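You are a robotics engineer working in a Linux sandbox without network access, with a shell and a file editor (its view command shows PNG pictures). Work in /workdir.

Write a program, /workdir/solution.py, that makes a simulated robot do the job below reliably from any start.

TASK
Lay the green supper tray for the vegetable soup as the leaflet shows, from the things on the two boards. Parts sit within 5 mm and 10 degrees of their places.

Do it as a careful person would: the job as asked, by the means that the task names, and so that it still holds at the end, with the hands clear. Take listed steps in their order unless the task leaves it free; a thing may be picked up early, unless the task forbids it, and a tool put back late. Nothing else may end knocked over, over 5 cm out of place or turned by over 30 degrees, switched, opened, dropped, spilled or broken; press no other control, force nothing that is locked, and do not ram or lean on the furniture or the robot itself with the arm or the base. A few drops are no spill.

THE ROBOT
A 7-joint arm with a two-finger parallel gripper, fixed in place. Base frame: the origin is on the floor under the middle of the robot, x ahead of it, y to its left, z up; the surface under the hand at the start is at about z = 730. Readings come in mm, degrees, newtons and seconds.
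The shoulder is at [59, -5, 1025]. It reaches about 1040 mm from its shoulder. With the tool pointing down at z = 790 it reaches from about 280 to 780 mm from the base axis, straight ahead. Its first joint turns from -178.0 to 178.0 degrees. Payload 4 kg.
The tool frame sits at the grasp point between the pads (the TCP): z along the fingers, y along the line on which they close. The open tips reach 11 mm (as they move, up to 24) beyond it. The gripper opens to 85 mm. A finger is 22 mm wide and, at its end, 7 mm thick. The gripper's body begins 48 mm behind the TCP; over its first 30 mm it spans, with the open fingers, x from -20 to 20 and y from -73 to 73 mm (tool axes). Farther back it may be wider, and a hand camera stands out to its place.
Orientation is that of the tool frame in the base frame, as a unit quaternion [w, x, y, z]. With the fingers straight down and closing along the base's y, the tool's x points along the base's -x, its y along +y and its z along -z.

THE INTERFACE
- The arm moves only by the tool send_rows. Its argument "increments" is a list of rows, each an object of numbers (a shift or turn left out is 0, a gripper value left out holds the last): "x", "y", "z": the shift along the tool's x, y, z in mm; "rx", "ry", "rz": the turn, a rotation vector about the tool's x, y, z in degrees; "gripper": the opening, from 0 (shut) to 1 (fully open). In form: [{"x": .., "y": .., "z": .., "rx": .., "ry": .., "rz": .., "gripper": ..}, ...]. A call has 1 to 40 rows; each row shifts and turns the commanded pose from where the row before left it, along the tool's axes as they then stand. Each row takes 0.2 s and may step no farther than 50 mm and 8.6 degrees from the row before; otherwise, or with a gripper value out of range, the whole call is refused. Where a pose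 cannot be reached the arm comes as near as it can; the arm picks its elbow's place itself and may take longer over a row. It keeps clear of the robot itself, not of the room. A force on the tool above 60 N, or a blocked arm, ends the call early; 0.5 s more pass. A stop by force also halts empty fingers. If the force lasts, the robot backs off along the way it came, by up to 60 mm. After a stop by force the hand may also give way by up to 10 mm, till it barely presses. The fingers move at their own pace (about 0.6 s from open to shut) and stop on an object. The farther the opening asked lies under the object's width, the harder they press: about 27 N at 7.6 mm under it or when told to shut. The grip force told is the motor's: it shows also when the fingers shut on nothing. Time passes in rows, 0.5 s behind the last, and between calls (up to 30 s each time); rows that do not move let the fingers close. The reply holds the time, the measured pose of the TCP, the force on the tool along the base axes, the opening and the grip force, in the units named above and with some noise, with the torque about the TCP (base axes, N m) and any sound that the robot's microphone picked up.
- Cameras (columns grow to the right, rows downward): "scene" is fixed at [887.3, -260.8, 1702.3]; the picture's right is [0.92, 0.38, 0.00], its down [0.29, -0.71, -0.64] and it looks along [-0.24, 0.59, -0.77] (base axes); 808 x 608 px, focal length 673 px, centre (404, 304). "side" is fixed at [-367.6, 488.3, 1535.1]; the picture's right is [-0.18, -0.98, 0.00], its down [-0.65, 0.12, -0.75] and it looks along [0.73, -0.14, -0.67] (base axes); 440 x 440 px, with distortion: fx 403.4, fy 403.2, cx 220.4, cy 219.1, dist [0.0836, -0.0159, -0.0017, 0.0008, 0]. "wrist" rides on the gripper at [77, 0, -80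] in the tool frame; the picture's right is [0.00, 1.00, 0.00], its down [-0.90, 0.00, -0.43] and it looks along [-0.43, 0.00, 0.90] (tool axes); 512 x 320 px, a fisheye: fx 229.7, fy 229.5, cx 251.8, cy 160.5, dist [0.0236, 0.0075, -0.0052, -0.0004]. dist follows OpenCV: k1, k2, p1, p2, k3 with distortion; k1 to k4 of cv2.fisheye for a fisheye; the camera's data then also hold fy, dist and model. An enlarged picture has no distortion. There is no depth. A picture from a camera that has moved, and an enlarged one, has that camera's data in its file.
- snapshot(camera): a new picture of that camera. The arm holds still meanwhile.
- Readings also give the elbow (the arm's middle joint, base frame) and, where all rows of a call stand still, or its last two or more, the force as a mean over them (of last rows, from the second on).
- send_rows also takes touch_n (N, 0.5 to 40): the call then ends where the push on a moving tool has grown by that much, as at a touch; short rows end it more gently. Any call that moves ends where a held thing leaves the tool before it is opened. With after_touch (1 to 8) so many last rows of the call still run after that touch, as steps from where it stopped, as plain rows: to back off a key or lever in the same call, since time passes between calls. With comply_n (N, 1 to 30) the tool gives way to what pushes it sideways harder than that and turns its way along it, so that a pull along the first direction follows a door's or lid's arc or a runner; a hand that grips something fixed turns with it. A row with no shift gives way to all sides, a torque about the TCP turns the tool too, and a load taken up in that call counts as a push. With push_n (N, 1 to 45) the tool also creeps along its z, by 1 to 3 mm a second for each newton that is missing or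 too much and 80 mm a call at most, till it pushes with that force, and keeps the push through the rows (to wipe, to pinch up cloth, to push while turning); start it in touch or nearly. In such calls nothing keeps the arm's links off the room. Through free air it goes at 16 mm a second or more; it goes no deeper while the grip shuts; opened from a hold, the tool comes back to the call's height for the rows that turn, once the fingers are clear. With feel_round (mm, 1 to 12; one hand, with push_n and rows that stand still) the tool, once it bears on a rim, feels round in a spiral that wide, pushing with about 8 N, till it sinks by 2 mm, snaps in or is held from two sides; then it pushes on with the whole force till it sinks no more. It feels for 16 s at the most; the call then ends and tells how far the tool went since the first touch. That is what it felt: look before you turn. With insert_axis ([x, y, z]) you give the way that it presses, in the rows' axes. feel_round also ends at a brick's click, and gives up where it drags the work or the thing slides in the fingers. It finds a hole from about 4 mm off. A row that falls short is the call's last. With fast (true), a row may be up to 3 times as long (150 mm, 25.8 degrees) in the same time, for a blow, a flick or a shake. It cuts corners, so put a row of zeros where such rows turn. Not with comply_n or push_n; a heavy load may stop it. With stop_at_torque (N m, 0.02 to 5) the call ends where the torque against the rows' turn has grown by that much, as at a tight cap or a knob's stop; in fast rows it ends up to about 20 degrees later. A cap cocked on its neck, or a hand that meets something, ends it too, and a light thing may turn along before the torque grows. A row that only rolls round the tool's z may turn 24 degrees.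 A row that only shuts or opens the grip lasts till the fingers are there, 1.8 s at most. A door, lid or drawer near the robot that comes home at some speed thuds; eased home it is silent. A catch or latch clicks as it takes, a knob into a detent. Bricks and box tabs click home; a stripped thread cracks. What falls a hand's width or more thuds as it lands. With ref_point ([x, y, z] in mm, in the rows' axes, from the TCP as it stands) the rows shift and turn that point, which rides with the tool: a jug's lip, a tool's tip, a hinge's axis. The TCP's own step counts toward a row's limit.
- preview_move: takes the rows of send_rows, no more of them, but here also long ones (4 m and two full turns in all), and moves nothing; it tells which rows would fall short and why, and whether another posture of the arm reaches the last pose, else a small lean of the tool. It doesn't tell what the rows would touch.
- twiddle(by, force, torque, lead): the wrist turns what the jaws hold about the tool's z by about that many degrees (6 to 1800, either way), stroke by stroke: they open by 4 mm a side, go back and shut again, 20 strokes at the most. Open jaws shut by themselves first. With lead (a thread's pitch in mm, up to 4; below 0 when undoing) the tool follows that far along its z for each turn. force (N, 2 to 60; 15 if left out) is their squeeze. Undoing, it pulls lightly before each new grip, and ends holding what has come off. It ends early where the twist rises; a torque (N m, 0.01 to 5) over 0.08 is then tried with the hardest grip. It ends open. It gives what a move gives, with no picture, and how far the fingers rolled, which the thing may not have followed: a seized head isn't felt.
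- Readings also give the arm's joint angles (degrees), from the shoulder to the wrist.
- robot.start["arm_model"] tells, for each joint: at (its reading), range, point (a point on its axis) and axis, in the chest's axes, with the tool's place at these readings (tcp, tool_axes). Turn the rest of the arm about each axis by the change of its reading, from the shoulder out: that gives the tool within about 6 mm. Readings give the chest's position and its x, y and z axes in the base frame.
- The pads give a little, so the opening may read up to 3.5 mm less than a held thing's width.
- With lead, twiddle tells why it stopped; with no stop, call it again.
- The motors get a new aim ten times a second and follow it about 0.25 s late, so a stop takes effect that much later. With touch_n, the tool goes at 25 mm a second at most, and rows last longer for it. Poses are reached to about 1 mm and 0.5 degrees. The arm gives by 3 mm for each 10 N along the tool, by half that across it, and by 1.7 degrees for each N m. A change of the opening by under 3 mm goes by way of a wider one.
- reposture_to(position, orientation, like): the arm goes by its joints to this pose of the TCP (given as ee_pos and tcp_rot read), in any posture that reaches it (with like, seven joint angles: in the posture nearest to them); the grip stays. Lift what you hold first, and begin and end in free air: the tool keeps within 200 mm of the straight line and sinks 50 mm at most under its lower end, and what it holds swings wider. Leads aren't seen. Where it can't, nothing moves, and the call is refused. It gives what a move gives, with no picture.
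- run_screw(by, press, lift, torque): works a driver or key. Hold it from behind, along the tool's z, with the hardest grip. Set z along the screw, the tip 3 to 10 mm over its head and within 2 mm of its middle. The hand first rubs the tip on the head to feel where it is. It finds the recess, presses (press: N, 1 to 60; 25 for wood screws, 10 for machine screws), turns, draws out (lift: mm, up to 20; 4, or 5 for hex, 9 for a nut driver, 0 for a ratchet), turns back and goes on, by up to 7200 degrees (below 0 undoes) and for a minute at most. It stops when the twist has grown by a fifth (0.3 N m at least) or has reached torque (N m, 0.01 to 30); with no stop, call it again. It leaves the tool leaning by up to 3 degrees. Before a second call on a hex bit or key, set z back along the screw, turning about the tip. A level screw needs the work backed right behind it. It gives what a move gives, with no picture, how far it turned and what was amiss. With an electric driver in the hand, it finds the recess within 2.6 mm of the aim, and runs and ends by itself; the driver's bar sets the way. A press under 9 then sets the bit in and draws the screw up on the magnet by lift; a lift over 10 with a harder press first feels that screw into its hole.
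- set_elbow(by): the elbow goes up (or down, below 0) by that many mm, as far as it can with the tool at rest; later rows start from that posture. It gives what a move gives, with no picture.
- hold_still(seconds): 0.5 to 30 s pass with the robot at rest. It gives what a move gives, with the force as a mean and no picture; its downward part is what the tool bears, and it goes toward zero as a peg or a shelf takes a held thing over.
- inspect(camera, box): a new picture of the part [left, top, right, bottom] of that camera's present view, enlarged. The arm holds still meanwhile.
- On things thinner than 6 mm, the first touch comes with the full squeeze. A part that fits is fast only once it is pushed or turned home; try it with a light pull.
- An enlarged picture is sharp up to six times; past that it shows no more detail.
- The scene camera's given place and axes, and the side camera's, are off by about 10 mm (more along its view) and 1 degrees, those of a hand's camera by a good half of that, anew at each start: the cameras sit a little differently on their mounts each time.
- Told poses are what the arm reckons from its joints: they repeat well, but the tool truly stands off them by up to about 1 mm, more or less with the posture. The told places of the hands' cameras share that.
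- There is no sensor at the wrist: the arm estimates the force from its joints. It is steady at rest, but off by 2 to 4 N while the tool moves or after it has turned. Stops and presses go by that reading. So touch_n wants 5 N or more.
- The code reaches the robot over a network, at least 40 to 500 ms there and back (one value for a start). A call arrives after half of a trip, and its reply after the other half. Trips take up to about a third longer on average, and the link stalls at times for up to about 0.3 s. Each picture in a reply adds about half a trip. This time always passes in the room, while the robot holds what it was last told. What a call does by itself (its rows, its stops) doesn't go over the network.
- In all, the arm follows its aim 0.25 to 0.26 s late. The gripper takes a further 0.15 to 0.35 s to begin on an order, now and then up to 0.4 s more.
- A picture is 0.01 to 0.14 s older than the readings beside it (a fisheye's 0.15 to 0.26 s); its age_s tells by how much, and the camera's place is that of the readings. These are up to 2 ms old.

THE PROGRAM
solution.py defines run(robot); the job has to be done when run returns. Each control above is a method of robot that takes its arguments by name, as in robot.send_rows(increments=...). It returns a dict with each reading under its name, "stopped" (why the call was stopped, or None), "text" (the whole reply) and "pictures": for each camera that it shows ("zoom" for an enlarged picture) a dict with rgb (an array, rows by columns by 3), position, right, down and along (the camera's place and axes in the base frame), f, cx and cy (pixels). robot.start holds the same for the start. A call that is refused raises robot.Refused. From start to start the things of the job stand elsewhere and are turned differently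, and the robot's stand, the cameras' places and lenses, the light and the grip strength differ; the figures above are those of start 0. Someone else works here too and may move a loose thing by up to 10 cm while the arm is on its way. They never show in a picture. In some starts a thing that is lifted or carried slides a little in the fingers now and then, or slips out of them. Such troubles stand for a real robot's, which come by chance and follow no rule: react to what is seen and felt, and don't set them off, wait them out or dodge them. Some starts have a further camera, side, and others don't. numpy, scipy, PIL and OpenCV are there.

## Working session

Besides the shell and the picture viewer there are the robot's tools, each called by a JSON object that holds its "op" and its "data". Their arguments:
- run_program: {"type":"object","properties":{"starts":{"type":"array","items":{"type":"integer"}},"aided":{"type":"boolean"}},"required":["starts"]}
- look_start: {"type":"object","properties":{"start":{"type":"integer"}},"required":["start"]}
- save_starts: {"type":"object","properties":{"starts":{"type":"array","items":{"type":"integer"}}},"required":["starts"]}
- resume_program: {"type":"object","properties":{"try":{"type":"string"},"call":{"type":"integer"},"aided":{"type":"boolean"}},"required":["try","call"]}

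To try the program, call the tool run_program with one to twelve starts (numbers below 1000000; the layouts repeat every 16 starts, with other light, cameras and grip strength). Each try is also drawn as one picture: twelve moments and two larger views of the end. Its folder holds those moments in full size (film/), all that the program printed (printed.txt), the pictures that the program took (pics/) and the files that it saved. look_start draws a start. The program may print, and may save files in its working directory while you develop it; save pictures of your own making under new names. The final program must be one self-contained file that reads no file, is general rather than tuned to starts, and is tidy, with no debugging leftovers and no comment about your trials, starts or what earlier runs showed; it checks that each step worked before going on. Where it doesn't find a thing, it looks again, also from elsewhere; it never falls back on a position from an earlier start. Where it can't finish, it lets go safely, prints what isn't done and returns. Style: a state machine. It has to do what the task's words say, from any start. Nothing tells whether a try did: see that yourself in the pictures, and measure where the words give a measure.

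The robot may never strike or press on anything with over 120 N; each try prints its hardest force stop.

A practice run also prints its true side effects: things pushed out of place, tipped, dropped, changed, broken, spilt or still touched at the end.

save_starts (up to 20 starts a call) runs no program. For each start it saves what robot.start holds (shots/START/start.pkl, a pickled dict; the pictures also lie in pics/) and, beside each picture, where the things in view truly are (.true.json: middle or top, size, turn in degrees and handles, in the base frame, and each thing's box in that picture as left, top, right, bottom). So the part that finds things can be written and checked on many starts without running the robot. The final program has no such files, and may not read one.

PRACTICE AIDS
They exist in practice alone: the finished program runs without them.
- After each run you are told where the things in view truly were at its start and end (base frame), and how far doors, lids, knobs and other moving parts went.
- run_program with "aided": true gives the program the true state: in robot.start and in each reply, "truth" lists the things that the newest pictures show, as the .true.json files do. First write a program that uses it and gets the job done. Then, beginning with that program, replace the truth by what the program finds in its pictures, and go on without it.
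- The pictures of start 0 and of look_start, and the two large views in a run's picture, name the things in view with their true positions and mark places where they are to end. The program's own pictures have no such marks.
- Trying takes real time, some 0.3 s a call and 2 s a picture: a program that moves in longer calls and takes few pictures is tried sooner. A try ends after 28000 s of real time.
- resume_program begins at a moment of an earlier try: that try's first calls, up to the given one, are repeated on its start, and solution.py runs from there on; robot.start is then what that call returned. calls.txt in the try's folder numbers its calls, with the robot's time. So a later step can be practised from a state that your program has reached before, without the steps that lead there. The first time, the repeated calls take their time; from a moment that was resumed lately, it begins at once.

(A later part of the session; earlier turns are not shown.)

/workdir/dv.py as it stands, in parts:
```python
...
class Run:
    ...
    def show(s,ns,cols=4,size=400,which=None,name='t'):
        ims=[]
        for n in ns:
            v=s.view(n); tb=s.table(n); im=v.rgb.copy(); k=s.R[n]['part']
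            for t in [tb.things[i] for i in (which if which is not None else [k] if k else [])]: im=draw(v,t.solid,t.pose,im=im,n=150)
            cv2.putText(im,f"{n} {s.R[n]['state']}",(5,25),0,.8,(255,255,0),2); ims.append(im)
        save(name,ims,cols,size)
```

```bash
cd /workdir && cat src/f_table.py src/g_arm.py
```

```text
# ---------------------------------------------------------------- what is known of the table

STRIP_FRONT, STRIP_DEPTH, STRIP_LENGTH, BOARD_OFFSET = 90.0, 165.0, 545.0, 340.0
FAINT, SURE = 0.12, 0.27
SETTLED = (1.5, 1.5, 0.4, 0.3, 0.3, 1.5)
SHIFTED = (4.0, 4.0, 0.7, 1.0, 1.0, 4.0)
LOOSE = (3.0, 3.0, 3.0, 4.0, 4.0, 4.0)
ROUGH = (6.0, 6.0, 4.0, 6.0, 6.0, 6.0)


class Relief:
    """The height of things over the table, in a square round a point."""

    BANDS = np.r_[0:16:1, 16:64:2, 64:148:4]

    def __init__(self, things, centre, half, cell, table_z):
        self.corner, self.cell = np.array([centre[0] - half, centre[1] - half, table_z]), cell
        self.heights = np.zeros((int(2 * half / cell) + 1,) * 2, np.float32)
        for thing in things:
            i, j, z = self.cells(apply(thing.pose, thing.solid.cloud))
            np.maximum.at(self.heights, (i, j), z)
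        self.heights[[0, -1]] = self.heights[:, [0, -1]] = 0
        self.heights = cv2.morphologyEx(self.heights, cv2.MORPH_CLOSE, np.ones((3, 3)))

    def cells(self, points):
        local = points - self.corner
        i, j = np.moveaxis(np.rint(local[..., :2] / self.cell).astype(int).clip(0, len(self.heights) - 1), -1, 0)
        return i, j, local[..., 2].astype(np.float32)

    def widen(self, margin):
        size = 2 * round(margin / self.cell) + 1
        self.heights = cv2.dilate(self.heights, cv2.getStructuringElement(cv2.MORPH_ELLIPSE, (size, size)))

    def depth(self, points):
        """How far points lie under the relief."""
        i, j, z = self.cells(points)
        return self.heights[i, j] - z

    def distances(self):
        return np.array([cv2.distanceTransform((self.heights < band + 0.5).astype(np.uint8), cv2.DIST_L2, 5)
                         for band in self.BANDS]).clip(0, 100) * self.cell

    def room(self, points):
        """The level distance of points from anything higher than they are; their depth, negated, when inside."""
        i, j, z = self.cells(points)
        band = np.searchsorted(self.BANDS, z).clip(0, len(self.BANDS) - 1)
        depth = self.heights[i, j] - z
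        return np.where(depth > 0, -depth, self.distances[band, i, j] - self.cell / 2)


class Table:
    """Where the things stand, as far as pictures have shown."""

    def __init__(self, height):
        self.z = height
        self.tray, self.boards, self.parts = supper_things()
        self.things = [self.tray, *self.boards, *self.parts]
        self.strip = None

    def known(self, *but):
        return [thing for thing in self.things if thing.pose is not None and thing not in but]

    def relief(self, centre, half, cell, *but):
        near = [thing for thing in self.known(*but)
                if abs(thing.centre - centre)[:2].max() < half + thing.solid.radius]
        return Relief(near, centre, half, cell, self.z)

    def outskirts(self, points):
        """How far points lie beyond the strip of tray and boards, and how high other things may stand there."""
        x, y, _ = np.moveaxis(apply(inverse(self.strip), points), -1, 0)
        beyond = np.maximum(y - STRIP_DEPTH, np.minimum(abs(x) - STRIP_LENGTH, y + 60))
        return beyond, self.z + (beyond > 0) * (65 + 0.4 * beyond + 1.4 * (y - 290).clip(0)).clip(0, 320)

    def fit(self, thing, guess, views, spread, pivot=None):
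        """Fits a thing to the six views that show it best."""
        centre = apply(guess, thing.solid.centre)
        ball = centre + thing.solid.radius * grid(*[(-0.4, 0, 0.4)] * 3)
        bodies = [(other.solid, other.pose) for other in self.known(thing)
                  if np.linalg.norm(other.centre - centre) < 300]

        def worth(view):
            shown = view.shows(view.project(ball)) & ~hidden(ball, view.pose, view.bodies)
            return shown.mean() * view.scale_at(centre) ** 0.5 * (1.5 if view.camera.on_hand else 1.0)

        return fit(thing.solid, guess, sorted(views, key=worth)[-6:], bodies, spread, pivot)

    def levels(self, thing, point):
        """The heights at which a thing may rest near a point."""
        if not thing.support:
            return [self.z]
        if thing.support.pose is not None and np.hypot(*(thing.seat[:3, 3] - point)[:2]) < 20:
            return [thing.seat[2, 3]]
        if (abs(apply(inverse(self.tray.pose), point)) < self.tray.solid.high)[:2].all():
            return [self.z + TRAY_FLOOR]
        return [self.z, self.z + BOARD_TOP]

    def fit_resting(self, thing, guess, views, spread):
        """Fits a thing, and takes it to rest level unless the pictures say otherwise."""
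        free = self.fit(thing, guess, views, spread)
        if free.merit < SURE / 3:
            return free
        if thing.offset_between(free.pose, guess)[0] > 4:
            free = self.fit(thing, free.pose, views, LOOSE)
        x, y, z = free.pose[:3, 3]
        level = min(self.levels(thing, free.pose[:3, 3]), key=lambda height: abs(height - z))
        if tilt_of(free.pose) > 7 or (abs(level - z) > 7 and thing.support):
            return free
        upright = flat(x, y, level, bearing(free.pose[:3, 0]))
        resting = self.fit(thing, upright, views, SETTLED)
        return resting if resting.merit > 0.88 * free.merit or not thing.support else free

    def crowds(self, thing, pose):
        """Whether a thing at this pose would stand where another of its sort is known to be."""
        points = apply(pose, thing.solid.cloud[::40])
        for other in self.known(thing, thing.support):
            local = apply(inverse(other.pose), points)
            within = ((local > other.solid.low - 4) & (local < other.solid.high + 4)).all(1)
            if bool(other.support) == bool(thing.support) and other.support is not thing and within.mean() > 0.5:
                return True
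        return False

    def search(self, thing, views, region, half, fallen=False):
        """The best sighting of a thing in a region."""
        levels = (0,) if not thing.support else (4, 20) if fallen else (4,)
        guesses = proposals(thing.solid, thing.attitudes(fallen), views, region, half, levels)
        guesses = [guess for guess in guesses[:30] if not self.crowds(thing, guess)][:8 if thing.support else 4]
        end_for_end = frame(thing.solid.centre, (0, 180, 0)) @ frame(-thing.solid.centre)
        guesses += [guess @ end_for_end for guess in guesses if tilt_of(guess) > 45]
        sightings = [self.fit_resting(thing, guess, views, ROUGH) for guess in guesses]
        sightings = [sighting for sighting in sightings if not self.crowds(thing, sighting.pose)]
        return max(sightings, key=lambda sighting: sighting.merit, default=Sighting(region))

    def riders(self, thing):
        """The parts that stand on a thing at about their places, and those that stand on them."""
        seated = [part for part in self.known() if part.support is thing and thing.pose is not None
                  and difference(part.pose, part.seat)[0] < 12]
        return [rider for part in seated for rider in (part, *self.riders(part))]

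    def carry(self, thing, pose):
        """Gives a thing a new pose; what stands on it goes along."""
        for rider in self.riders(thing):
            rider.pose = pose @ inverse(thing.pose) @ rider.pose
        thing.pose = pose

    def put(self, thing, pose):
        """Notes where a thing was seen, turned as much like before as its looks allow."""
        self.carry(thing, thing.nearest_turn(pose, self.strip if thing.pose is None else thing.pose))

    def spot_tray(self, views):
        """Lays the strip roughly on the tray, its y away from the robot; returns whether the views show a tray."""
        region = flat(400, 0, self.z)
        guesses = proposals(self.tray.solid, self.tray.attitudes(False), views, region, (400, 700), (0,), 10)
        if guesses:
            self.strip = self.tray.nearest_turn(guesses[0], flat(0, 0, 0, bearing(guesses[0][:3, 3]) - 90))
        return bool(guesses)

    def take_stock(self, views):
        """Finds the tray, the boards and the parts in views of the whole strip."""
        for thing in self.things:
            thing.pose = None
        if not self.find(self.tray, views, flat(*self.strip[:2, 3], self.z), (140, 140)):
            return False
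        self.strip = flat(*self.tray.centre[:2], self.z, bearing(self.tray.pose[:3, 0]))
        if all([self.find(board, views, self.strip @ flat(side * BOARD_OFFSET, 0), (140, 140))
                for board, side in zip(self.boards, (-1, 1))]):
            left, right = (board.centre for board in self.boards)
            self.strip = flat(*(left + self.tray.centre + right)[:2] / 3, self.z, bearing(right - left))
        for part in self.parts:
            self.find(part, views, self.strip @ flat(0, 50), (600, 240))
        return True

    def find(self, thing, views, region, half, fallen=False):
        """Notes where a thing most likely is; returns whether anything like it was seen."""
        sighting = self.search(thing, views, region, half, fallen)
        if sighting.merit > FAINT:
            self.put(thing, sighting.pose)
        return sighting.merit > FAINT

    def track(self, thing, views):
        """Brings a thing's pose up to date; returns whether the views show it, however faintly under its riders."""
        sighting = self.fit_resting(thing, thing.pose, views, LOOSE)
        shown = sighting.merit > (0.6 * SURE if self.riders(thing) else SURE)
        if sighting.merit < 1.5 * SURE:
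            other = self.search(thing, views, flat(*thing.centre[:2], self.z), (130, 130), fallen=True)
            if other.merit > max(SURE, 1.25 * sighting.merit) and other.seen > 0.6:
                sighting, shown = other, True
        if shown:
            self.put(thing, sighting.pose)
        return shown

    def is_gone(self, thing, views, slack=3.0):
        """Whether views that ought to show a thing do not; follows it where it has moved by more than slack."""
        sighting = self.fit(thing, thing.pose, views, SETTLED)
        in_doubt = sighting.merit < SURE or thing.offset_between(sighting.pose, thing.pose)[0] > slack
        return sighting.seen > 0.6 and in_doubt and not self.track(thing, views)

    def watch(self, views, centre, radius, *but):
        """Follows the things round a point that have moved, as far as the views show."""
        for thing in self.known(*but, *self.boards):
            if np.linalg.norm(thing.centre - centre) < radius:
                self.is_gone(thing, views)


# ---------------------------------------------------------------- the arm

UPPER_ARM, FOREARM, WRIST_TO_TCP = 420.8, 314.4, 309.5


class Posture(typing.NamedTuple):
    """The distance from shoulder to wrist, the angles of the last three joints, and the elbow's place."""
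    stretch: np.ndarray
    twist: np.ndarray
    bend: np.ndarray
    roll: np.ndarray
    elbow: np.ndarray


class Arm:
    """Moves the tool to absolute poses and keeps the latest readings."""

    def __init__(self, robot):
        self.robot = robot
        self.shoulder = np.add(robot.start["chest position"], robot.start["arm_model"]["point"][1])
        self.note(robot.start)
        self.aim = self.tool.copy()

    def note(self, reading):
        self.reading = reading
        w, x, y, z = reading["tcp_rot"]
        self.tool = frame(reading["ee_pos"], Rotation.from_quat([x, y, z, w]).as_rotvec(degrees=True))
        self.gap = float(np.clip(reading["finger_gap"], 0, FULL_GAP))
        self.elbow = np.array(reading["elbow"], float)
        self.roll = reading["joint angles"][6]

    def bodies(self, camera):
        """The parts of the robot that may stand in a camera's way."""
        if camera.on_hand:
            return [(fingers_solid(round(self.gap)), self.tool)]
        wrist = apply(self.tool, (0, 0, -WRIST_TO_TCP))
        links = boxes_solid([bar(self.shoulder, self.elbow, 50, 50), bar(self.elbow, wrist, 50, 50)])
        return [(hand_solid(round(self.gap)), self.tool), (links, np.eye(4))]

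    def posture(self, poses):
        """The arm's posture at tool poses, with the elbow at its highest."""
        line = poses[..., :3, 3] - WRIST_TO_TCP * poses[..., :3, 2] - self.shoulder
        stretch, way = np.linalg.norm(line, axis=-1, keepdims=True), unit(line)
        along = (UPPER_ARM ** 2 - FOREARM ** 2 + stretch ** 2) / (2 * stretch)
        elbow = along * way + np.sqrt(np.maximum(UPPER_ARM ** 2 - along ** 2, 0)) * unit(UP - way[..., 2:] * way)
        forearm = ((line - elbow)[..., None] * poses[..., :3, :3]).sum(-2)
        twist = angle_between(np.cross(elbow, line), np.cross(line - elbow, poses[..., :3, 2]))
        return Posture(stretch[..., 0], twist, angle_between(forearm, UP), bearing(forearm), self.shoulder + elbow)

    def strain(self, poses):
        """Zero for an easy pose, one at the edge of what the arm can do."""
        stretch, twist, bend, roll, _ = self.posture(poses)
        return np.max([(stretch - 670) / 50, (400 - stretch) / 70, (twist - 105) / 40, (40 - bend) / 22,
                       (bend - 95) / 15, (abs(roll) - 120) / 35], axis=0).clip(0)

    def is_wound(self):
        """Whether the wrist has flipped over, or a joint has wound up nearly to its end."""
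        _, _, swivel, _, twist, bend, roll = self.reading["joint angles"]
        return bend < 0 or abs(swivel) > 70 or abs(twist) > 155 or abs(roll) > 170

    def path(self, start, goal, step):
        """Poses from a start to a goal, turning the way that the wrist's roll allows."""
        sweep = wrap(bearing(goal[:3, 3] - self.shoulder) - bearing(start[:3, 3] - self.shoulder))
        roll = self.posture(start).roll
        if difference(start, self.tool)[1] < 10 and abs(self.roll) > 120:
            roll = self.roll + wrap(roll - self.roll)
        return np.array([start] + line_of_poses(start, goal, step, self.posture(goal).roll - roll + sweep))

    def follow(self, poses, gap=None, **options):
        """Sends the tool through poses; returns why it stopped on the way, or None."""
        for first in range(0, len(poses), 40):
            line = [self.aim] + poses[first:first + 40]
            rows = []
            for before, after in zip(line, line[1:]):
                change = inverse(before) @ after
                row = dict(zip(("x", "y", "z", "rx", "ry", "rz"), map(float, [*change[:3, 3], *rotation_of(change)])))
                rows.append(row if gap is None else dict(row, gripper=float(np.clip(gap / FULL_GAP, 0, 1))))
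            self.note(self.robot.send_rows(increments=rows, **options))
            distance, angle = difference(line[-1], self.tool)
            if self.reading["stopped"] or distance > 8 or angle > 4:
                self.aim = self.tool.copy()
                return self.reading["stopped"] or "fell short"
            self.aim = line[-1]
            self.trust_reading(0.25)
        return None

    def trust_reading(self, share):
        error = inverse(self.aim) @ self.tool
        self.aim = self.aim @ frame(share * error[:3, 3], share * rotation_of(error))

    def move(self, goal, step=40.0, **options):
        return self.follow(line_of_poses(self.aim, goal, step), **options)

    def rise_to(self, height):
        self.move(raised(self.aim, max(height - self.aim[2, 3], 0)))

    def settle(self, goal, within=0.6):
        """Moves to a pose and works off what the joints' friction leaves of the way."""
        for attempt in range(4):
            stopped = self.move(goal)
            if stopped or np.linalg.norm((self.tool - goal)[:2, 3]) < within * (1 + attempt / 4):
                return stopped
            self.trust_reading(0.4)
        return None

    def is_at(self, pose, within=4.5):
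        distance, angle = difference(self.tool, pose)
        return distance < within and angle < 4

    def set_gap(self, gap):
        self.follow([self.aim] * 2, gap)

    def raise_elbow(self):
        """Brings the elbow back up where it has drifted to one side."""
        sag = self.posture(self.tool).elbow[2] - self.elbow[2]
        if sag > 20:
            self.note(self.robot.set_elbow(by=float(min(sag, 300))))

    def unwind(self, point):
        """Goes by the joints to the plainest posture with the tool at a point, pointing down."""
        yaw = float(bearing(point - self.shoulder))
        x, y, z, w = Rotation.from_matrix(tool_pose(point, yaw)[:3, :3]).as_quat().tolist()
        with contextlib.suppress(self.robot.Refused):
            self.note(self.robot.reposture_to(position=point.tolist(), orientation=[w, x, y, z],
                                              like=[yaw, 17, 0, 90, 0, 73, 0]))
            self.aim = self.tool.copy()
```

```bash
cd /workdir && cat src/h_eyes.py src/i_plan.py exp/devtail.py dv.py lg.sh b.sh
```

```text
# ---------------------------------------------------------------- looking

SIGHT = unit([-0.24, 0.0, 0.97])
ATTITUDES = np.array([tool_pose((0, 0, 0), yaw, lean)
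                      for yaw, *lean in grid(range(0, 360, 15), range(-30, 31, 10), range(-40, 51, 10))])


class Eyes:
    """Takes enlarged pictures, and finds tool poses from which the hand's camera sees a point well."""

    def __init__(self, robot, arm):
        self.robot, self.arm = robot, arm
        cameras = [Camera(name, picture, arm.tool) for name, picture in robot.start["pictures"].items()]
        self.wrist = next(camera for camera in cameras if camera.on_hand)
        self.fixed = [camera for camera in cameras if not camera.on_hand]

    def picture(self, camera, box):
        picture = self.robot.inspect(camera=camera.name, box=box)["pictures"]["zoom"]
        return View(picture, camera, self.arm.tool, self.arm.bodies(camera))

    def zoom(self, camera, centre, radius):
        box = camera.box(centre, radius, self.arm.tool)
        return [self.picture(camera, box)] if box else []

    def blocked(self, camera, centre, radius):
        """The share of a level patch that the arm hides from a fixed camera."""
        patch = centre + radius * grid(np.linspace(-0.7, 0.7, 7), np.linspace(-0.7, 0.7, 7), [0])
        return hidden(patch, camera.pose(self.arm.tool), self.arm.bodies(camera)).mean()

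    def look(self, centre, radius):
        """Views of a ball from the hand's camera and from each fixed one that the arm leaves a fair sight."""
        clear = [camera for camera in self.fixed if self.blocked(camera, centre, radius) < 0.6]
        return [view for camera in (self.wrist, *clear) for view in self.zoom(camera, centre, radius)]

    def glance(self):
        """Wide views from all cameras."""
        ahead = apply(self.wrist.pose(self.arm.tool), (0, -60, 300))
        return self.zoom(self.wrist, ahead, 270) + [self.picture(camera, [0, 0, *camera.size.tolist()])
                                                    for camera in self.fixed]

    def vantage(self, table, target, distance, direction, roll):
        """An easy, safe tool pose that looks at a target in about that direction and with about that wrist roll."""
        poses = ATTITUDES.copy()
        sights = poses[:, :3, :3] @ SIGHT
        poses[:, :3, 3] = target - distance * sights - poses[:, :3, :3] @ self.wrist.mount[:3, 3]
        points = apply(poses, hand_points(FULL_GAP)[0][::30]), apply(poses, hand_points(FULL_GAP)[1][::30])
        points = np.concatenate(points, axis=1)
        lack = (np.maximum(table.outskirts(points)[1] + 20, table.z + HEADROOM) - points[..., 2]).max(1).clip(0)
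        poses[:, :3, 3] -= (lack / -np.minimum(sights[:, 2], -0.3))[:, None] * sights
        costs = angle_between(sights, direction) / 10 + abs(self.arm.posture(poses).roll - roll) / 40
        costs += 4 * self.arm.strain(poses) ** 2 + lack / 30 + (180 - tilt_of(poses)) / 60
        return poses[costs.argmin()]


# ---------------------------------------------------------------- planning

HEADROOM, CLEARANCE, HOVER = 150.0, 26.0, 14.0
HOPELESS = 30.0
DETOURS = grid([0, -45, 45, -90, 90], [0, -35, 35])


class Plan(typing.NamedTuple):
    """How to hold a part, and the turn about its axis with which it goes into its place."""
    grip: Grip
    turn: np.ndarray
    cost: float


def strain_cost(strain):
    return 4 * strain ** 2 + 20 * (strain - 1).clip(0)


def hindrance(arm, table, relief, tools, gap, run_up):
    """How awkward it is for the arm, and how tight for the hand, to come to each of the tool poses."""
    ways = tools[:, None] @ frame(grid([0], [0], np.linspace(-run_up, 0, 4)))
    strain = np.max([arm.strain(tools), arm.strain(raised(tools, 100)), arm.strain(raised(ways[:, 0], 50))], axis=0)
    costs = strain_cost(strain) + ((180 - tilt_of(tools) - 55).clip(0) / 10) ** 2
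    easy = costs < HOPELESS
    fingers, rest = hand_points(round(gap))
    fingers, rest = apply(ways[easy], fingers), apply(ways[easy][:, ::3], rest) - 4 * UP
    costs[easy] += ((5 - relief.room(fingers).min((1, 2))).clip(0) / 2.5) ** 2
    costs[easy] += ((14 - relief.room(rest).min((1, 2))).clip(0) / 6) ** 2
    costs[easy] += (table.outskirts(rest[:, :, ::5])[1] - rest[:, :, ::5, 2]).max((1, 2)).clip(0) / 15
    return costs


def choose_grip(arm, table, part, failed):
    """The grip that suits where a part stands, its goal and the way between, avoiding tool poses that have failed."""
    reliefs = [table.relief(pose[:3, 3], 300, 1.5, part) for pose in (part.pose, part.goal)]
    turns, best = part.turns, Plan(part.grips[0], np.eye(4), np.inf)
    for grip in part.grips:
        if grip.cost >= best.cost:
            continue
        picks, places = part.pose @ turns @ grip.pose, part.goal @ turns @ grip.hanging
        costs = grip.cost + hindrance(arm, table, reliefs[0], picks, grip.opening, grip.run_up)[:, None]
        rolls = arm.posture(picks).roll[:, None]
        costs += abs(rolls - arm.roll) / 400
        for tool in failed:
            costs += 3 * (angle_between(picks[:, :3, :3].swapaxes(1, 2), tool[:3, :3].T).max(1) < 20)[:, None]
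        if costs.min() >= best.cost:
            continue
        costs = costs + hindrance(arm, table, reliefs[1], places, grip.release, grip.run_up)
        costs += abs(rolls - arm.posture(places).roll) / 90 * (0.3 + (180 - tilt_of(places)) / 30)
        if part.period:
            costs += (angle_between((part.pose @ turns)[:, None, :3, 0], (part.goal @ turns)[:, :3, 0]) - 90).clip(0) / 20
        for i, j in zip(*np.unravel_index(costs.argsort(axis=None)[:40], costs.shape)):
            if costs[i, j] >= best.cost:
                break
            cost = costs[i, j] + strain_cost(arm.strain(raised(arm.path(picks[i], places[j], 80), 50)).max())
            if cost < best.cost:
                turned = grip._replace(pose=turns[i] @ grip.pose, hanging=turns[i] @ grip.hanging)
                best = Plan(turned, turns[j] @ inverse(turns[i]), cost)
    return best


def high_road(arm, table, goal):
    """A line of poses on which the empty hand passes over everything, ending above a goal."""
    line = arm.path(arm.aim, goal, 40)
    points = apply(line, np.concatenate(hand_points(round(arm.gap)))[::2])
    ceiling = np.maximum(table.outskirts(points)[1] + 16, table.z + HEADROOM)
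    heights = line[:, 2, 3] + (ceiling - points[..., 2]).max(1).clip(0)
    line[:, 2, 3] = np.minimum(np.maximum.accumulate(heights), np.maximum.accumulate(heights[::-1])[::-1])
    return line


def low_road(arm, table, goal, load):
    """A line of poses that keeps a load low over the table and goes round tall things, ending above a goal."""
    straight = arm.path(arm.aim, goal, 20)
    body = np.r_[np.concatenate(hand_points(round(arm.gap)))[::2],
                 apply(inverse(arm.tool) @ load.pose, load.solid.cloud[::15])]
    way = (straight[-1] - straight[0])[:3, 3]
    relief = table.relief(straight[:, :3, 3].mean(0), abs(way).max() / 2 + 400, 4, load)
    relief.widen(16)
    rows = np.arange(len(straight))
    waves = np.sin(np.pi * np.outer(rows / rows[-1], (1, 2))) * min(np.hypot(*way[:2]) / 300, 1)

    def detour(sizes):
        line = frame(np.outer(waves @ sizes, unit(np.cross(UP, way)))) @ straight
        points = apply(line, body)
        lack = np.maximum(table.outskirts(points)[1] - points[..., 2], relief.depth(points)).max(1) + CLEARANCE
        heights = ndimage.maximum_filter1d(line[:, 2, 3] + lack.clip(0), 3)
        line[:, 2, 3] = (heights - 18 * abs(rows - rows[:, None])).max(1)
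        brink = (-STRIP_FRONT - apply(inverse(table.strip), line[:, :3, 3])[:, 1]).clip(0).mean()
        return line[:, 2, 3].mean() + 2 * brink + abs(sizes).sum() / 12 + 8 * strain_cost(arm.strain(line).max()), line

    return min(map(detour, DETOURS), key=lambda choice: choice[0])[1]


def route(arm, table, goal, load=None):
    """Rows for the arm that end above a goal; load is the part in the hand."""
    line = low_road(arm, table, goal, load) if load else high_road(arm, table, goal)
    step = 30 if load else 48
    return [pose for start, end in zip([arm.aim, *line], line) for pose in line_of_poses(start, end, step)]




# ======== development tail
import pickle, time, os
LOG = open('log.txt', 'w')
def log(*a): print(*a, file=LOG, flush=True)
np.set_printoptions(precision=1, suppress=True, linewidth=200)
DEV = dict(truth=[], n=0, job=None)
NAMES = {'tray': 'green supper tray', 'saucer': 'yellow saucer', 'bowl': 'yellow bowl', 'spoon': 'yellow spoon', 'toast': 'toast half'}
def true_of(thing):
    c = [t for t in DEV['truth'] if t['name'] == NAMES.get(thing.name, thing.name) and 'centre' in t]
    if not c or thing.pose is None: return ''
    t = min(c, key=lambda t: np.linalg.norm(t['centre'] - thing.centre))
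    return f"TRUE err {thing.centre - t['centre']} yaw {wrap(bearing(thing.pose[:3, 0]) - t['yaw'], thing.period or .01):.1f} tilt {t['tilt']}"
_follow = Arm.follow
def follow(s, poses, gap=None, **o):
    st = _follow(s, poses, gap, **o); r = s.reading
    extra = ' / '.join(l for l in r['text'].split('\n') if ':' not in l[:32] and 'joints allow' not in l or l.startswith('sound') or l.startswith('heard'))
    log('    f', len(poses), f"t{r['time']}", 'z', round(s.tool[2, 3] - 730), 'err', s.tool[:3, 3] - poses[-1][:3, 3], rotation_of(inverse(poses[-1]) @ s.tool), 'F', r['contact_force'], 'gap', r['finger_gap'], 'j', np.round(r['joint angles'][2:]).astype(int)[[0, 2, 3, 4]], o or '', (st or '')[:70], extra[:200])
    return st
Arm.follow = follow
_unwind = Arm.unwind
def unwind(s, p):
    log('    UNWIND from', s.reading['joint angles']); _unwind(s, p); log('    to', s.reading['joint angles'], s.tool[:3, 3] - p)
Arm.unwind = unwind
def picture(s, camera, box):
    r = s.robot.inspect(camera=camera.name, box=box); p = r['pictures']['zoom']
    if 'truth' in r: DEV['truth'] = [t for t in DEV['truth'] if t['name'] not in {u['name'] for u in r['truth']}] + list(r['truth'])
    v = View(p, camera, s.arm.tool, s.arm.bodies(camera)); v.n = DEV['n']; DEV['n'] += 1; j = DEV['job']
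    d = {k: p[k] for k in p if k != 'rgb'}
    d.update(jpg=cv2.imencode('.jpg', p['rgb'][:, :, ::-1], [1, 95, cv2.IMWRITE_JPEG_SAMPLING_FACTOR, cv2.IMWRITE_JPEG_SAMPLING_FACTOR_444])[1], cam=camera.name, tool=s.arm.tool, gap=s.arm.gap, elbow=s.arm.elbow, truth=r.get('truth'), state=DEV['state'],
             poses=[t.pose for t in j.table.things], laid=[t.laid for t in j.table.things], z=j.table.z, strip=j.table.strip, corr=camera.correction, white=camera.white, mount=camera.mount, held=j.held, part=j.table.things.index(j.part) if j.part else None)
    with open('views.pkl', 'ab') as f: pickle.dump(d, f)
    log('    pic', v.n, camera.name)
    return v
Eyes.picture = picture
_fit = Table.fit
def tfit(s, thing, guess, views, spread, pivot=None):
    r = _fit(s, thing, guess, views, spread, pivot)
    if DEV['state'] not in ('survey',) and not DEV.get('quiet'):
        log('      fit', thing.name, spread[0], len(views), f'sup {r.support:.2f} fill {r.fill:.2f} seen {r.seen:.1f}', 'moved', apply(r.pose, thing.solid.centre) - apply(guess, thing.solid.centre), rotation_of(r.pose @ inverse(guess)))
    return r
Table.fit = tfit
_search = Table.search
def tsearch(s, thing, *a, **k):
    DEV['quiet'] = True; r = _search(s, thing, *a, **k); DEV['quiet'] = False
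    log('      search', thing.name, f'sup {r.support:.2f} fill {r.fill:.2f} seen {r.seen:.1f}', apply(inverse(s.strip), apply(r.pose, thing.solid.centre)), 'tilt', round(tilt_of(r.pose)))
    return r
Table.search = tsearch
def wrap_state(name):
    f = getattr(Job, name)
    def g(s):
        DEV.update(job=s, state=name); t0 = time.process_time(); log(name.upper(), s.part.name if s.part else '', f"t{s.arm.reading['time']}")
        r = f(s); p = s.part; note = ''
        if name == 'inspect' and r is State.APPROACH:
            A = p.pose @ s.plan.grip.pose; note = f'cost {s.plan.cost:.1f} lean {180 - tilt_of(A):.0f} strain {s.arm.strain(A):.1f} at {apply(inverse(s.table.strip), p.pose[:3, 3])} tilt {tilt_of(p.pose):.0f} grip {apply(s.plan.grip.pose, (0, 0, tip_reach(s.plan.grip.width)))}'
        if name in ('align', 'lift') and s.held is not None:
            h = p.nearest_turn(s.held, inverse(s.plan.grip.hanging)); g = inverse(s.plan.grip.hanging)
            note = f'hold change {apply(h, p.solid.centre) - apply(g, p.solid.centre)} {rotation_of(h @ inverse(g))} support {true_of(p.support) if name == "align" else ""}'
        if name == 'verify': note = f'offset {np.array(p.offset_between(p.pose, p.goal))} {(inverse(p.goal) @ p.pose)[:3, 3]}'
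        if name == 'review': note = ' '.join(str(np.array(q.offset_between(q.pose, q.goal))) for q in s.table.parts)
        if name == 'survey': note = f'z {s.table.z:.1f} ' + ''.join(f'\n   {q.name} {true_of(q)}' for q in s.table.things if true_of(q))
        log('  =>', name, r.name, f'cpu {time.process_time() - t0:.1f}', note, true_of(p) if p and name in ('inspect', 'approach', 'align', 'verify', 'lift') else '')
        DEV.setdefault('trace', []).append(name)
        return r
    setattr(Job, name, g)
for _s in State:
    if _s is not State.END: wrap_state(_s.name.lower())
def run(robot):
    t0 = time.time(); pickle.dump(robot.start, open('start.pkl', 'wb')); job = Job(robot); job.run()
    print('real', round(time.time() - t0), {k: v for k, v in collections.Counter(DEV['trace']).items() if k in ('survey', 'search', 'inspect', 'grasp', 'put_back', 'lost', 'release', 'review')})
from off import *
np.set_printoptions(precision=1,suppress=True,linewidth=200)
class Run:
    def __init__(s,d):
        s.d=glob.glob(f'/workdir/runs/{d}')[0]; s.R=[]
        with open(s.d+'/views.pkl','rb') as f:
            while True:
                try: s.R.append(pickle.load(f))
                except EOFError: break
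        s.start=pickle.load(open(s.d+'/start.pkl','rb')); s.arm=Arm(FakeRobot(s.start)); s.cams={n:Camera(n,p,s.arm.tool) for n,p in s.start['pictures'].items()}
        for r in s.R: s.cams[r['cam']].correction=r['corr']; s.cams[r['cam']].white=r['white']
    def view(s,n):
        r=dict(s.R[n]); r['rgb']=np.ascontiguousarray(cv2.imdecode(r['jpg'],1)[:,:,::-1]); a=s.arm; a.tool,a.gap,a.elbow=r['tool'],r['gap'],r['elbow']; a.aim=a.tool; c=s.cams[r['cam']]
        v=View(r,c,r['tool'],a.bodies(c)); v.n=n; return v
    def views(s,*n): return [s.view(k) for k in n]
    def table(s,n):
        r=s.R[n]; tb=Table(r['z']); tb.strip=r['strip']
        for t,p,l in zip(tb.things,r['poses'],r['laid']): t.pose,t.laid=p,l
        return tb
    def show(s,ns,cols=4,size=400,which=None,name='t'):
        ims=[]
        for n in ns:
            v=s.view(n); tb=s.table(n); im=v.rgb.copy(); k=s.R[n]['part']
            for t in [tb.things[i] for i in (which if which is not None else [k] if k else [])]: im=draw(v,t.solid,t.pose,im=im,n=150)
            cv2.putText(im,f"{n} {s.R[n]['state']}",(5,25),0,.8,(255,255,0),2); ims.append(im)
        save(name,ims,cols,size)
#!/bin/bash
# short account of a run: unusual transitions only
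for d in "$@"; do for e in /workdir/runs/$d; do echo "== $(basename $e)"; tail -3 $e/printed.txt | cut -c1-220
awk '/^[A-Z_]+ /{cur=$0} /=> /{k=$2" "$3; if(k=="align ALIGN") n++; else if($2!="align") n=0; if(k=="release VERIFY") {if(cur2==substr(cur,9,9)&&cur!~/toast t/) print NR": AGAIN "cur; cur2=substr(cur,9,9)}
if(k!="choose INSPECT"&&k!="inspect APPROACH"&&k!="approach GRASP"&&k!="grasp LIFT"&&k!="lift CARRY"&&k!="carry ALIGN"&&k!="align LOWER"&&k!="lower RELEASE"&&k!="release VERIFY"&&k!="survey CHOOSE"&&k!="choose REVIEW"&&k!="search CHOOSE"&&k!="verify CHOOSE"&&!(k=="align ALIGN"&&n<2)) print NR": "cur" "substr($0,3,170)} /stopped/&&(!/changed by as much/||cur!~/LOWER|PUT_BACK/){print NR": "cur" STOP "substr($0,index($0,"stopped"),60)} /out of reach|thud|sound|UNWIND/{print NR": "cur" "substr($0,length($0)-100)}' $e/log.txt; done; done
#!/bin/bash
cd /workdir; ./build.sh src/[a-j]_*.py "$@"
```

```bash
cd /workdir && sed -n 215,430p runs/015_start35/log.txt | cut -c1-200
```

```text
  => verify CHOOSE cpu 0.4 offset [1.  0.3] [-0.5 -0.8  0.2] TRUE err [-1.1 -0.7  1.7] yaw 0.0 tilt 0
CHOOSE salt pot t115.1
  => choose INSPECT cpu 0.0  
INSPECT pepper pot t115.1
    f 7 t118.1 z 231 err [ 0.9 -0.8 -0.3] [0.2 0.1 0.1] F [1.3, -0.3, 2.2] gap 85.3 j [ 1 -1 78 70]   
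    pic 49 wrist
    pic 50 scene
    pic 51 side
      fit pepper pot 3.0 3 sup 0.41 fill 0.37 seen 3.0 moved [ 0.9 -0.3 -0. ] [ 0.2 -1.3 -0.8]
      fit pepper pot 1.5 3 sup 0.41 fill 0.37 seen 3.0 moved [-1.4 -0.2 -0.2] [ 0.2 -0.3 -0.5]
      search pepper pot sup 0.41 fill 0.37 seen 3.0 [243.  -10.8  39.3] tilt 0
      fit olive oil cruet 1.5 3 sup 0.49 fill 0.69 seen 3.0 moved [ 0.3 -0.3 -0.1] [ 0.  -0.1 -0.1]
      fit toast 1.5 3 sup 0.54 fill 0.71 seen 2.3 moved [ 0.6 -0.2 -0. ] [ 0.2 -0.1  0.1]
      fit toast 1.5 3 sup 0.55 fill 0.63 seen 2.4 moved [ 0.5 -0.3  0. ] [ 0.1  0.  -0. ]
      fit toast 1.5 3 sup 0.54 fill 0.54 seen 2.4 moved [ 0.2 -0.7 -0.1] [-0.  0.  0.]
  => inspect APPROACH cpu 1.3 cost 0.0 lean 0 strain 0.0 at [243.  -10.7   8.8] tilt 0 grip [ 0.  0. 26.] TRUE err [ 1.2 -0.3  1.4] yaw 0.0 tilt 0
APPROACH pepper pot t118.1
    f 4 t121.2 z 163 err [ 0.4  0.1 -0. ] [-0.3  0.2 -0. ] F [-2.1, -1.1, 1.6] gap 45.2 j [-1  0 67 73]   
    f 2 t122.1 z 115 err [1.  0.4 0. ] [-0.3  0.2 -0. ] F [0.1, -0.6, 1.8] gap 45.2 j [ 1 -1 61 74]   
    pic 52 wrist
      fit pepper pot 4.0 1 sup 0.03 fill 0.00 seen 1.0 moved [-3.   1.2 -0. ] [-0.1 -0.2 -0. ]
  => approach INSPECT cpu 0.1  TRUE err [-17.8  58.7   1.4] yaw 0.0 tilt 0
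INSPECT pepper pot t122.1
    f 5 t124.4 z 233 err [0.1 0.2 0.9] [-0.1  0.1 -0. ] F [1.4, -0.6, 3.5] gap 85.3 j [ 1 -1 78 70]   
    pic 53 wrist
    pic 54 scene
    pic 55 side
      fit pepper pot 3.0 3 sup 0.02 fill 0.00 seen 3.0 moved [ 1.  -2.3  0.3] [ 2.1  0.  -0. ]
      search pepper pot sup 0.40 fill 0.32 seen 3.0 [297.2 -38.9  39.3] tilt 0
  => inspect SEARCH cpu 1.0  TRUE err [-17.8  58.7   1.4] yaw 0.0 tilt 0
SEARCH pepper pot t124.4
    f 5 t126.8 z 233 err [-0.6  0.2 -0.3] [-0.2  0.1 -0.1] F [0.0, 0.6, 1.4] gap 85.3 j [-3 -4 33 74]   
    pic 56 wrist
    pic 57 scene
    pic 58 side
    f 16 t131.0 z 236 err [ 0.1 -0.3  0.7] [-0.2  0.2 -0. ] F [1.7, 0.4, 2.1] gap 85.3 j [ 14 -30  75  10]   
    pic 59 wrist
    f 7 t133.1 z 233 err [-0.2 -0.3 -0.2] [-0.3  0.2 -0.2] F [1.7, 0.0, 2.8] gap 85.3 j [ 31   0  83 -32]   
    pic 60 wrist
      search pepper pot sup 0.39 fill 0.31 seen 5.0 [297.2 -39.2  38.7] tilt 0
    f 11 t137.6 z 304 err [-0.1 -0.3  0.6] [-0.  -0.1 -0. ] F [2.7, 0.1, 2.1] gap 85.3 j [  46   -9   73 -103]   
    pic 61 wrist
    pic 62 scene
    pic 63 scene
    pic 64 side
    pic 65 side
    pic 66 side
    f 11 t141.0 z 259 err [-0.6  0.1 -0.7] [-0.  -0.2 -0. ] F [-0.2, -0.2, 2.7] gap 85.3 j [ 38  12  56 -42]   
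    pic 67 wrist
    pic 68 scene
    f 10 t143.8 z 266 err [ 0.1  0.9 -0.1] [-0.1  0.2 -0.1] F [2.2, 0.8, 0.8] gap 85.3 j [ 15 -42  48   4]   
    pic 69 wrist
    f 13 t147.1 z 272 err [ 0.2 -0.8 -0.7] [ 0.  -0.1 -0.1] F [-0.1, -0.6, 2.0] gap 85.3 j [  4 -25  80  54]   
    pic 70 wrist
    f 13 t150.4 z 174 err [-0.2 -0.1  0. ] [-0.2 -0.1 -0.3] F [-0.1, 1.1, 1.2] gap 85.3 j [-18 -21  88 106]   
    f 1 t151.2 z 157 err [-0.1 -0.2  0.3] [0.2 0.1 0.2] F [0.2, 0.6, 1.3] gap 85.3 j [-18 -21  87 106]   
    pic 71 wrist
    f 11 t154.1 z 242 err [ 0.7 -0.2  0.4] [-0.   0.1  0.1] F [1.4, -0.4, 1.4] gap 85.3 j [-15 -31  56  54]   
    pic 72 wrist
    f 7 t157.3 z 261 err [-1.  -0.3  0.6] [ 0.1  0.3 -0.2] F [-0.5, 0.3, 0.9] gap 85.3 j [  0  28  51 -20]   
    pic 73 wrist
      search pepper pot sup 0.37 fill 0.28 seen 5.9 [298.5 -38.9  38.5] tilt 0
      fit olive oil cruet 1.5 13 sup 0.47 fill 0.68 seen 5.6 moved [-0.  -0.7 -0.5] [-0.  -0.   0.1]
      fit toast 1.5 13 sup 0.56 fill 0.73 seen 4.6 moved [ 0.3 -0.1 -1. ] [0.1 0.1 0.2]
      fit toast 1.5 13 sup 0.56 fill 0.63 seen 4.5 moved [ 0.5 -0.4 -0.9] [0.1 0.2 0.1]
      fit toast 1.5 13 sup 0.54 fill 0.57 seen 4.7 moved [ 0.3 -0.9 -0.9] [-0.   0.1  0.1]
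  => search CHOOSE cpu 5.0  
CHOOSE pepper pot t157.3
  => choose INSPECT cpu 0.0  
INSPECT pepper pot t157.3
    f 18 t164.8 z 232 err [-0.6 -0.2  0.4] [ 0.1 -0.2  0.3] F [3.4, 0.2, 3.2] gap 85.3 j [ 20 -14  79 -22]   
    pic 74 wrist
    pic 75 scene
    pic 76 side
      fit pepper pot 3.0 3 sup 0.38 fill 0.33 seen 3.0 moved [-0.   1.3 -0.1] [0.8 0.  1.9]
      fit pepper pot 1.5 3 sup 0.38 fill 0.33 seen 3.0 moved [-0.1 -0.9 -0.2] [ 0.3 -0.1  0.7]
      search pepper pot sup 0.39 fill 0.34 seen 3.0 [297.8 -38.3  39.3] tilt 0
  => inspect SEARCH cpu 1.0  TRUE err [ 1.  -0.5  0.7] yaw 0.0 tilt 0
SEARCH pepper pot t164.8
    f 9 t168.1 z 235 err [-1.1  0.2 -0.6] [ 0.1 -0.  -0. ] F [1.2, 0.0, 2.3] gap 85.3 j [ 29 -28  44 -46]   
    pic 77 wrist
    pic 78 scene
    pic 79 side
    f 13 t171.7 z 250 err [-0.1  0.3 -0.6] [-0.1 -0.2 -0.1] F [-0.3, -1.3, 3.4] gap 85.3 j [14 -9 83  5]   
    pic 80 wrist
    f 14 t175.2 z 247 err [-0.3 -0.4  0.5] [ 0.1  0.1 -0.1] F [1.4, -2.7, 2.0] gap 85.3 j [-1 10 84 78]   
    pic 81 wrist
      search pepper pot sup 0.38 fill 0.31 seen 5.0 [297.4 -39.1  38.9] tilt 0
    f 9 t179.4 z 304 err [-0.7  0.2  0.6] [ 0.  -0.2 -0. ] F [-1.8, -1.9, 2.2] gap 85.3 j [-21  -3  72 113]   
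    pic 82 wrist
    pic 83 scene
    pic 84 scene
    pic 85 scene
    pic 86 side
    pic 87 side
    pic 88 side
    f 9 t182.8 z 297 err [-0.1 -0.2  0.2] [-0.1  0.1 -0. ] F [-0.2, 0.5, 1.4] gap 85.3 j [-1 12 80 78]   
    pic 89 wrist
    pic 90 scene
    f 22 t188.1 z 266 err [-0.3 -1.2 -0.1] [-0.2  0.3 -0.1] F [2.7, 1.9, 2.0] gap 85.3 j [  9 -39  47   2]   
    pic 91 wrist
    f 4 t189.7 z 284 err [-0.4 -1.1  1. ] [-0.  -0.2  0.3] F [2.0, -0.7, 2.8] gap 85.3 j [ 30 -22  69 -30]   
    pic 92 wrist
    f 10 t192.3 z 172 err [-0.6  0.1 -0.3] [-0.   0.2  0.1] F [2.4, -1.4, 1.8] gap 85.3 j [ 32 -36  82 -93]   
    pic 93 wrist
    f 13 t195.8 z 272 err [-0.3 -0.5  0. ] [-0.3  0.2 -0.2] F [2.4, 0.9, 3.1] gap 85.3 j [ 19 -20  55 -58]   
    pic 94 wrist
    f 20 t200.7 z 271 err [-1.  -1.2  0.4] [ 0.1  0.3 -0.2] F [-0.4, -0.4, 0.7] gap 85.3 j [-1 15 52 25]   
    pic 95 wrist
      search pepper pot sup 0.36 fill 0.86 seen 1.9 [-638.   157.7   35.1] tilt 84
  => search CHOOSE cpu 4.6  
CHOOSE pepper pot t200.7
  => choose INSPECT cpu 0.0  
INSPECT pepper pot t200.7
    f 13 t208.0 z 187 err [ 0.3 -0.2  0.6] [ 0.2 -0.2 -0. ] F [1.5, 0.7, 1.0] gap 85.3 j [ -8 -22  34  -2]   
    f 1 t208.7 z 173 err [ 0.1 -0.9  0.4] [ 0.1 -0.1 -0.1] F [0.6, 1.6, 0.6] gap 85.3 j [ -9 -22  32   0]   
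    pic 96 wrist
    pic 97 scene
    pic 98 side
      fit pepper pot 3.0 3 sup 0.14 fill 0.41 seen 2.9 moved [ 0.  -2.8 -1.3] [ 0.1 -0.2 -0.7]
      search pepper pot sup 0.27 fill 0.80 seen 1.9 [-668.5  257.1   14.1] tilt 97
  => inspect SEARCH cpu 2.8  TRUE err [-514.3  805.7   -2.8] yaw 0.0 tilt 0
SEARCH pepper pot t208.7
    f 4 t212.5 z 205 err [ 0.4 -0.7 -0.8] [ 0. -0. -0.] F [2.2, -0.3, 1.1] gap 85.3 j [ 28 -24  40 -33]   
    pic 99 wrist
    pic 100 scene
    pic 101 side
    f 4 t214.2 z 205 err [-0.4  0.1 -0.1] [ 0.   0.1 -0.1] F [0.6, 0.6, 1.3] gap 85.3 j [ 14 -27  41  -8]   
    pic 102 wrist
    f 16 t218.1 z 204 err [-0.4  0.1 -0.4] [-0.   0.2 -0.2] F [-2.7, 1.4, 0.0] gap 85.3 j [  0 -10  38  73]   
    pic 103 wrist
      search pepper pot sup 0.29 fill 0.85 seen 4.0 [-674.1  378.3    7.7] tilt 91
  => search CHOOSE cpu 2.0  
CHOOSE pepper pot t218.1
  => choose INSPECT cpu 0.0  
INSPECT pepper pot t218.1
    f 17 t227.7 z 181 err [0.7 0.1 1. ] [ 0.  0. -0.] F [1.6, 0.9, 2.1] gap 85.3 j [ 13 -22  27 -10]   
    f 1 t228.4 z 159 err [0.2 0.3 0.5] [ 0.1  0.2 -0.1] F [0.6, 1.2, 2.4] gap 85.3 j [ 12 -22  24  -9]   
    pic 104 wrist
    pic 105 side
      fit pepper pot 3.0 2 sup 0.30 fill 0.86 seen 1.8 moved [-1.5  4.  -0.9] [-0.8 -0.8  0. ]
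      fit pepper pot 3.0 2 sup 0.30 fill 0.86 seen 1.8 moved [ 0.7  1.4 -0.8] [-1.  -0.2  0.4]
      search pepper pot sup 0.33 fill 0.83 seen 1.9 [-678.6  400.2    6.3] tilt 91
  => inspect SEARCH cpu 6.8  TRUE err [-383.   991.4  -31.9] yaw -0.0 tilt 0
SEARCH pepper pot t228.4
    f 2 t233.6 z 181 err [-0.6 -0.4  0.9] [ 0.  0. -0.] F [0.5, 0.2, 1.1] gap 85.3 j [ 12 -22  26  -9]   
    f 1 t235.2 z 155 err [ 0.3 -0.8 -3.6] [ 0.  0. -0.] F [-0.9, 2.3, 3.3] gap 85.3 j [ 11 -22  23  -8]   
    pic 106 wrist
    pic 107 side
    f 10 t238.8 z 182 err [0.4 0.4 1.1] [-0.2 -0.1  0.1] F [-2.4, 1.3, 0.5] gap 85.3 j [  2 -12  21  33]   
    pic 108 wrist
    f 2 t239.9 z 181 err [0.2 0.2 0.5] [-0.2 -0.2  0. ] F [-2.3, 1.1, 0.6] gap 85.3 j [  2 -12  21  33]   
    pic 109 wrist
      search pepper pot sup 0.29 fill 0.84 seen 4.0 [-673.7  399.7    9. ] tilt 89
  => search CHOOSE cpu 1.9  
CHOOSE pepper pot t239.9
  => choose INSPECT cpu 0.0  
INSPECT pepper pot t239.9
    f 11 t247.4 z 186 err [-0.1 -0.4  1.1] [0.  0.2 0.1] F [0.8, -0.1, 2.6] gap 85.3 j [-12 -34  18  21]   
    pic 110 wrist
    pic 111 side
      fit pepper pot 3.0 2 sup 0.27 fill 0.70 seen 1.2 moved [-1.7 -3.6  0.5] [ 0.7 -0.6 -1.2]
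      fit pepper pot 3.0 2 sup 0.28 fill 0.70 seen 1.2 moved [ 0.1 -1.8  1.5] [ 0.9 -0.7 -1.1]
      search pepper pot sup 0.36 fill 0.74 seen 1.3 [-668.   368.5   13.9] tilt 91
  => inspect SEARCH cpu 6.7  TRUE err [-384.8  974.7  -23.9] yaw 0.0 tilt 0
SEARCH pepper pot t247.4
    f 15 t255.3 z 186 err [-1.  -0.5 -0. ] [ 0.  -0.1  0.1] F [-0.9, 1.6, 0.3] gap 85.3 j [-31 -22  31  95]   
    pic 112 wrist
    f 8 t257.9 z 182 err [ 1.3 -0.4  0.8] [-0.1 -0.2 -0.3] F [-1.2, 0.6, 1.2] gap 85.3 j [ 52 -40  30  11]   
    pic 113 wrist
    pic 114 side
    f 13 t263.9 z 184 err [ 1.1 -1.  -1.1] [ 0.2  0.  -0.2] F [1.0, 1.4, 2.7] gap 85.3 j [ 54 -22  25 -66]   
    f 1 t267.3 z 166 err [ 0.  -0.4  0.2] [ 0.3  0.1 -0.1] F [1.8, 0.7, 1.1] gap 85.3 j [ 31  20  23 -90]   
    pic 115 wrist
      search pepper pot sup 0.24 fill 0.83 seen 4.0 [-674.5  339.8    6. ] tilt 92
    f 16 t272.8 z 304 err [ 0.2 -0.9  0.3] [ 0.  -0.4  0.1] F [0.1, 0.6, 2.6] gap 85.3 j [  38   -5   72 -107]   
    pic 116 wrist
    pic 117 scene
    pic 118 scene
    pic 119 side
    pic 120 side
    pic 121 side
    f 12 t277.2 z 260 err [-0.7 -1.2 -0.2] [ 0.1 -0.2 -0.1] F [0.8, -1.0, 2.5] gap 85.3 j [ 30  19  57 -46]   
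    pic 122 wrist
    pic 123 scene
    f 10 t280.2 z 267 err [-1.4 -0.3  0.7] [-0.   0.1  0.1] F [1.7, 0.3, 0.5] gap 85.3 j [  8 -38  47   2]   
    pic 124 wrist
    f 13 t283.5 z 274 err [-0.1 -0.4  1.1] [-0.1 -0.   0.1] F [1.8, -1.0, 3.7] gap 85.3 j [ -2 -20  79  51]   
    pic 125 wrist
    f 13 t286.8 z 174 err [-1.  -0.5 -0.2] [ 0.1 -0.1 -0.2] F [0.4, -0.4, 0.4] gap 85.3 j [-25 -15  88 103]   
    f 1 t287.6 z 157 err [-0.5 -0.4 -0.1] [ 0.1  0.  -0.1] F [0.4, -1.2, 0.4] gap 85.3 j [-25 -15  86 104]   
    pic 126 wrist
    f 11 t290.5 z 241 err [ 0.3  0.2 -0.8] [-0.  -0.2  0.2] F [2.1, -2.0, 0.9] gap 85.3 j [-21 -26  55  51]   
    pic 127 wrist
    f 7 t294.0 z 259 err [ 1.7  0.9 -1.2] [-0.1  0.   0.1] F [0.0, 1.0, 0.6] gap 85.3 j [  1  28  51 -20]   
    pic 128 wrist
      search pepper pot sup 0.21 fill 0.82 seen 1.0 [-649.   160.8   45.9] tilt 83
  => search CHOOSE cpu 4.7  
CHOOSE pepper pot t294.0
  => choose INSPECT cpu 0.0  
INSPECT pepper pot t294.0
    f 8 t301.3 z 181 err [ 1.6  0.5 -0.8] [-0.2 -0.   0. ] F [0.6, -0.2, 1.1] gap 85.3 j [  6  33  38 -31]   
    pic 129 wrist
    pic 130 scene
    pic 131 side
      fit pepper pot 3.0 3 sup 0.12 fill 0.43 seen 3.0 moved [ 0.9 -0.2 -0.2] [ 2.5  2.  -1.7]
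      search pepper pot sup 0.27 fill 0.86 seen 2.1 [-673.4  121.3    7.1] tilt 90
  => inspect SEARCH cpu 3.3  TRUE err [-519.8  815.8    8. ] yaw -0.0 tilt 0
SEARCH pepper pot t301.3
  => search GIVE_UP cpu 0.0  
GIVE_UP pepper pot t301.3
    f 2 t303.9 z 251 err [ 1.6  0.1 -0.2] [-0.  -0.2  0.1] F [1.0, 0.8, 0.9] gap 85.3 j [  3  31  46 -24]   
  => give_up END cpu 0.0  
```

```bash
cd /workdir && python -c "
from dv import *
r=Run('015_start35'); r.show([49,50,51,74,75,76,96,97],cols=4,size=420)
"
```

```text
(no output)
```

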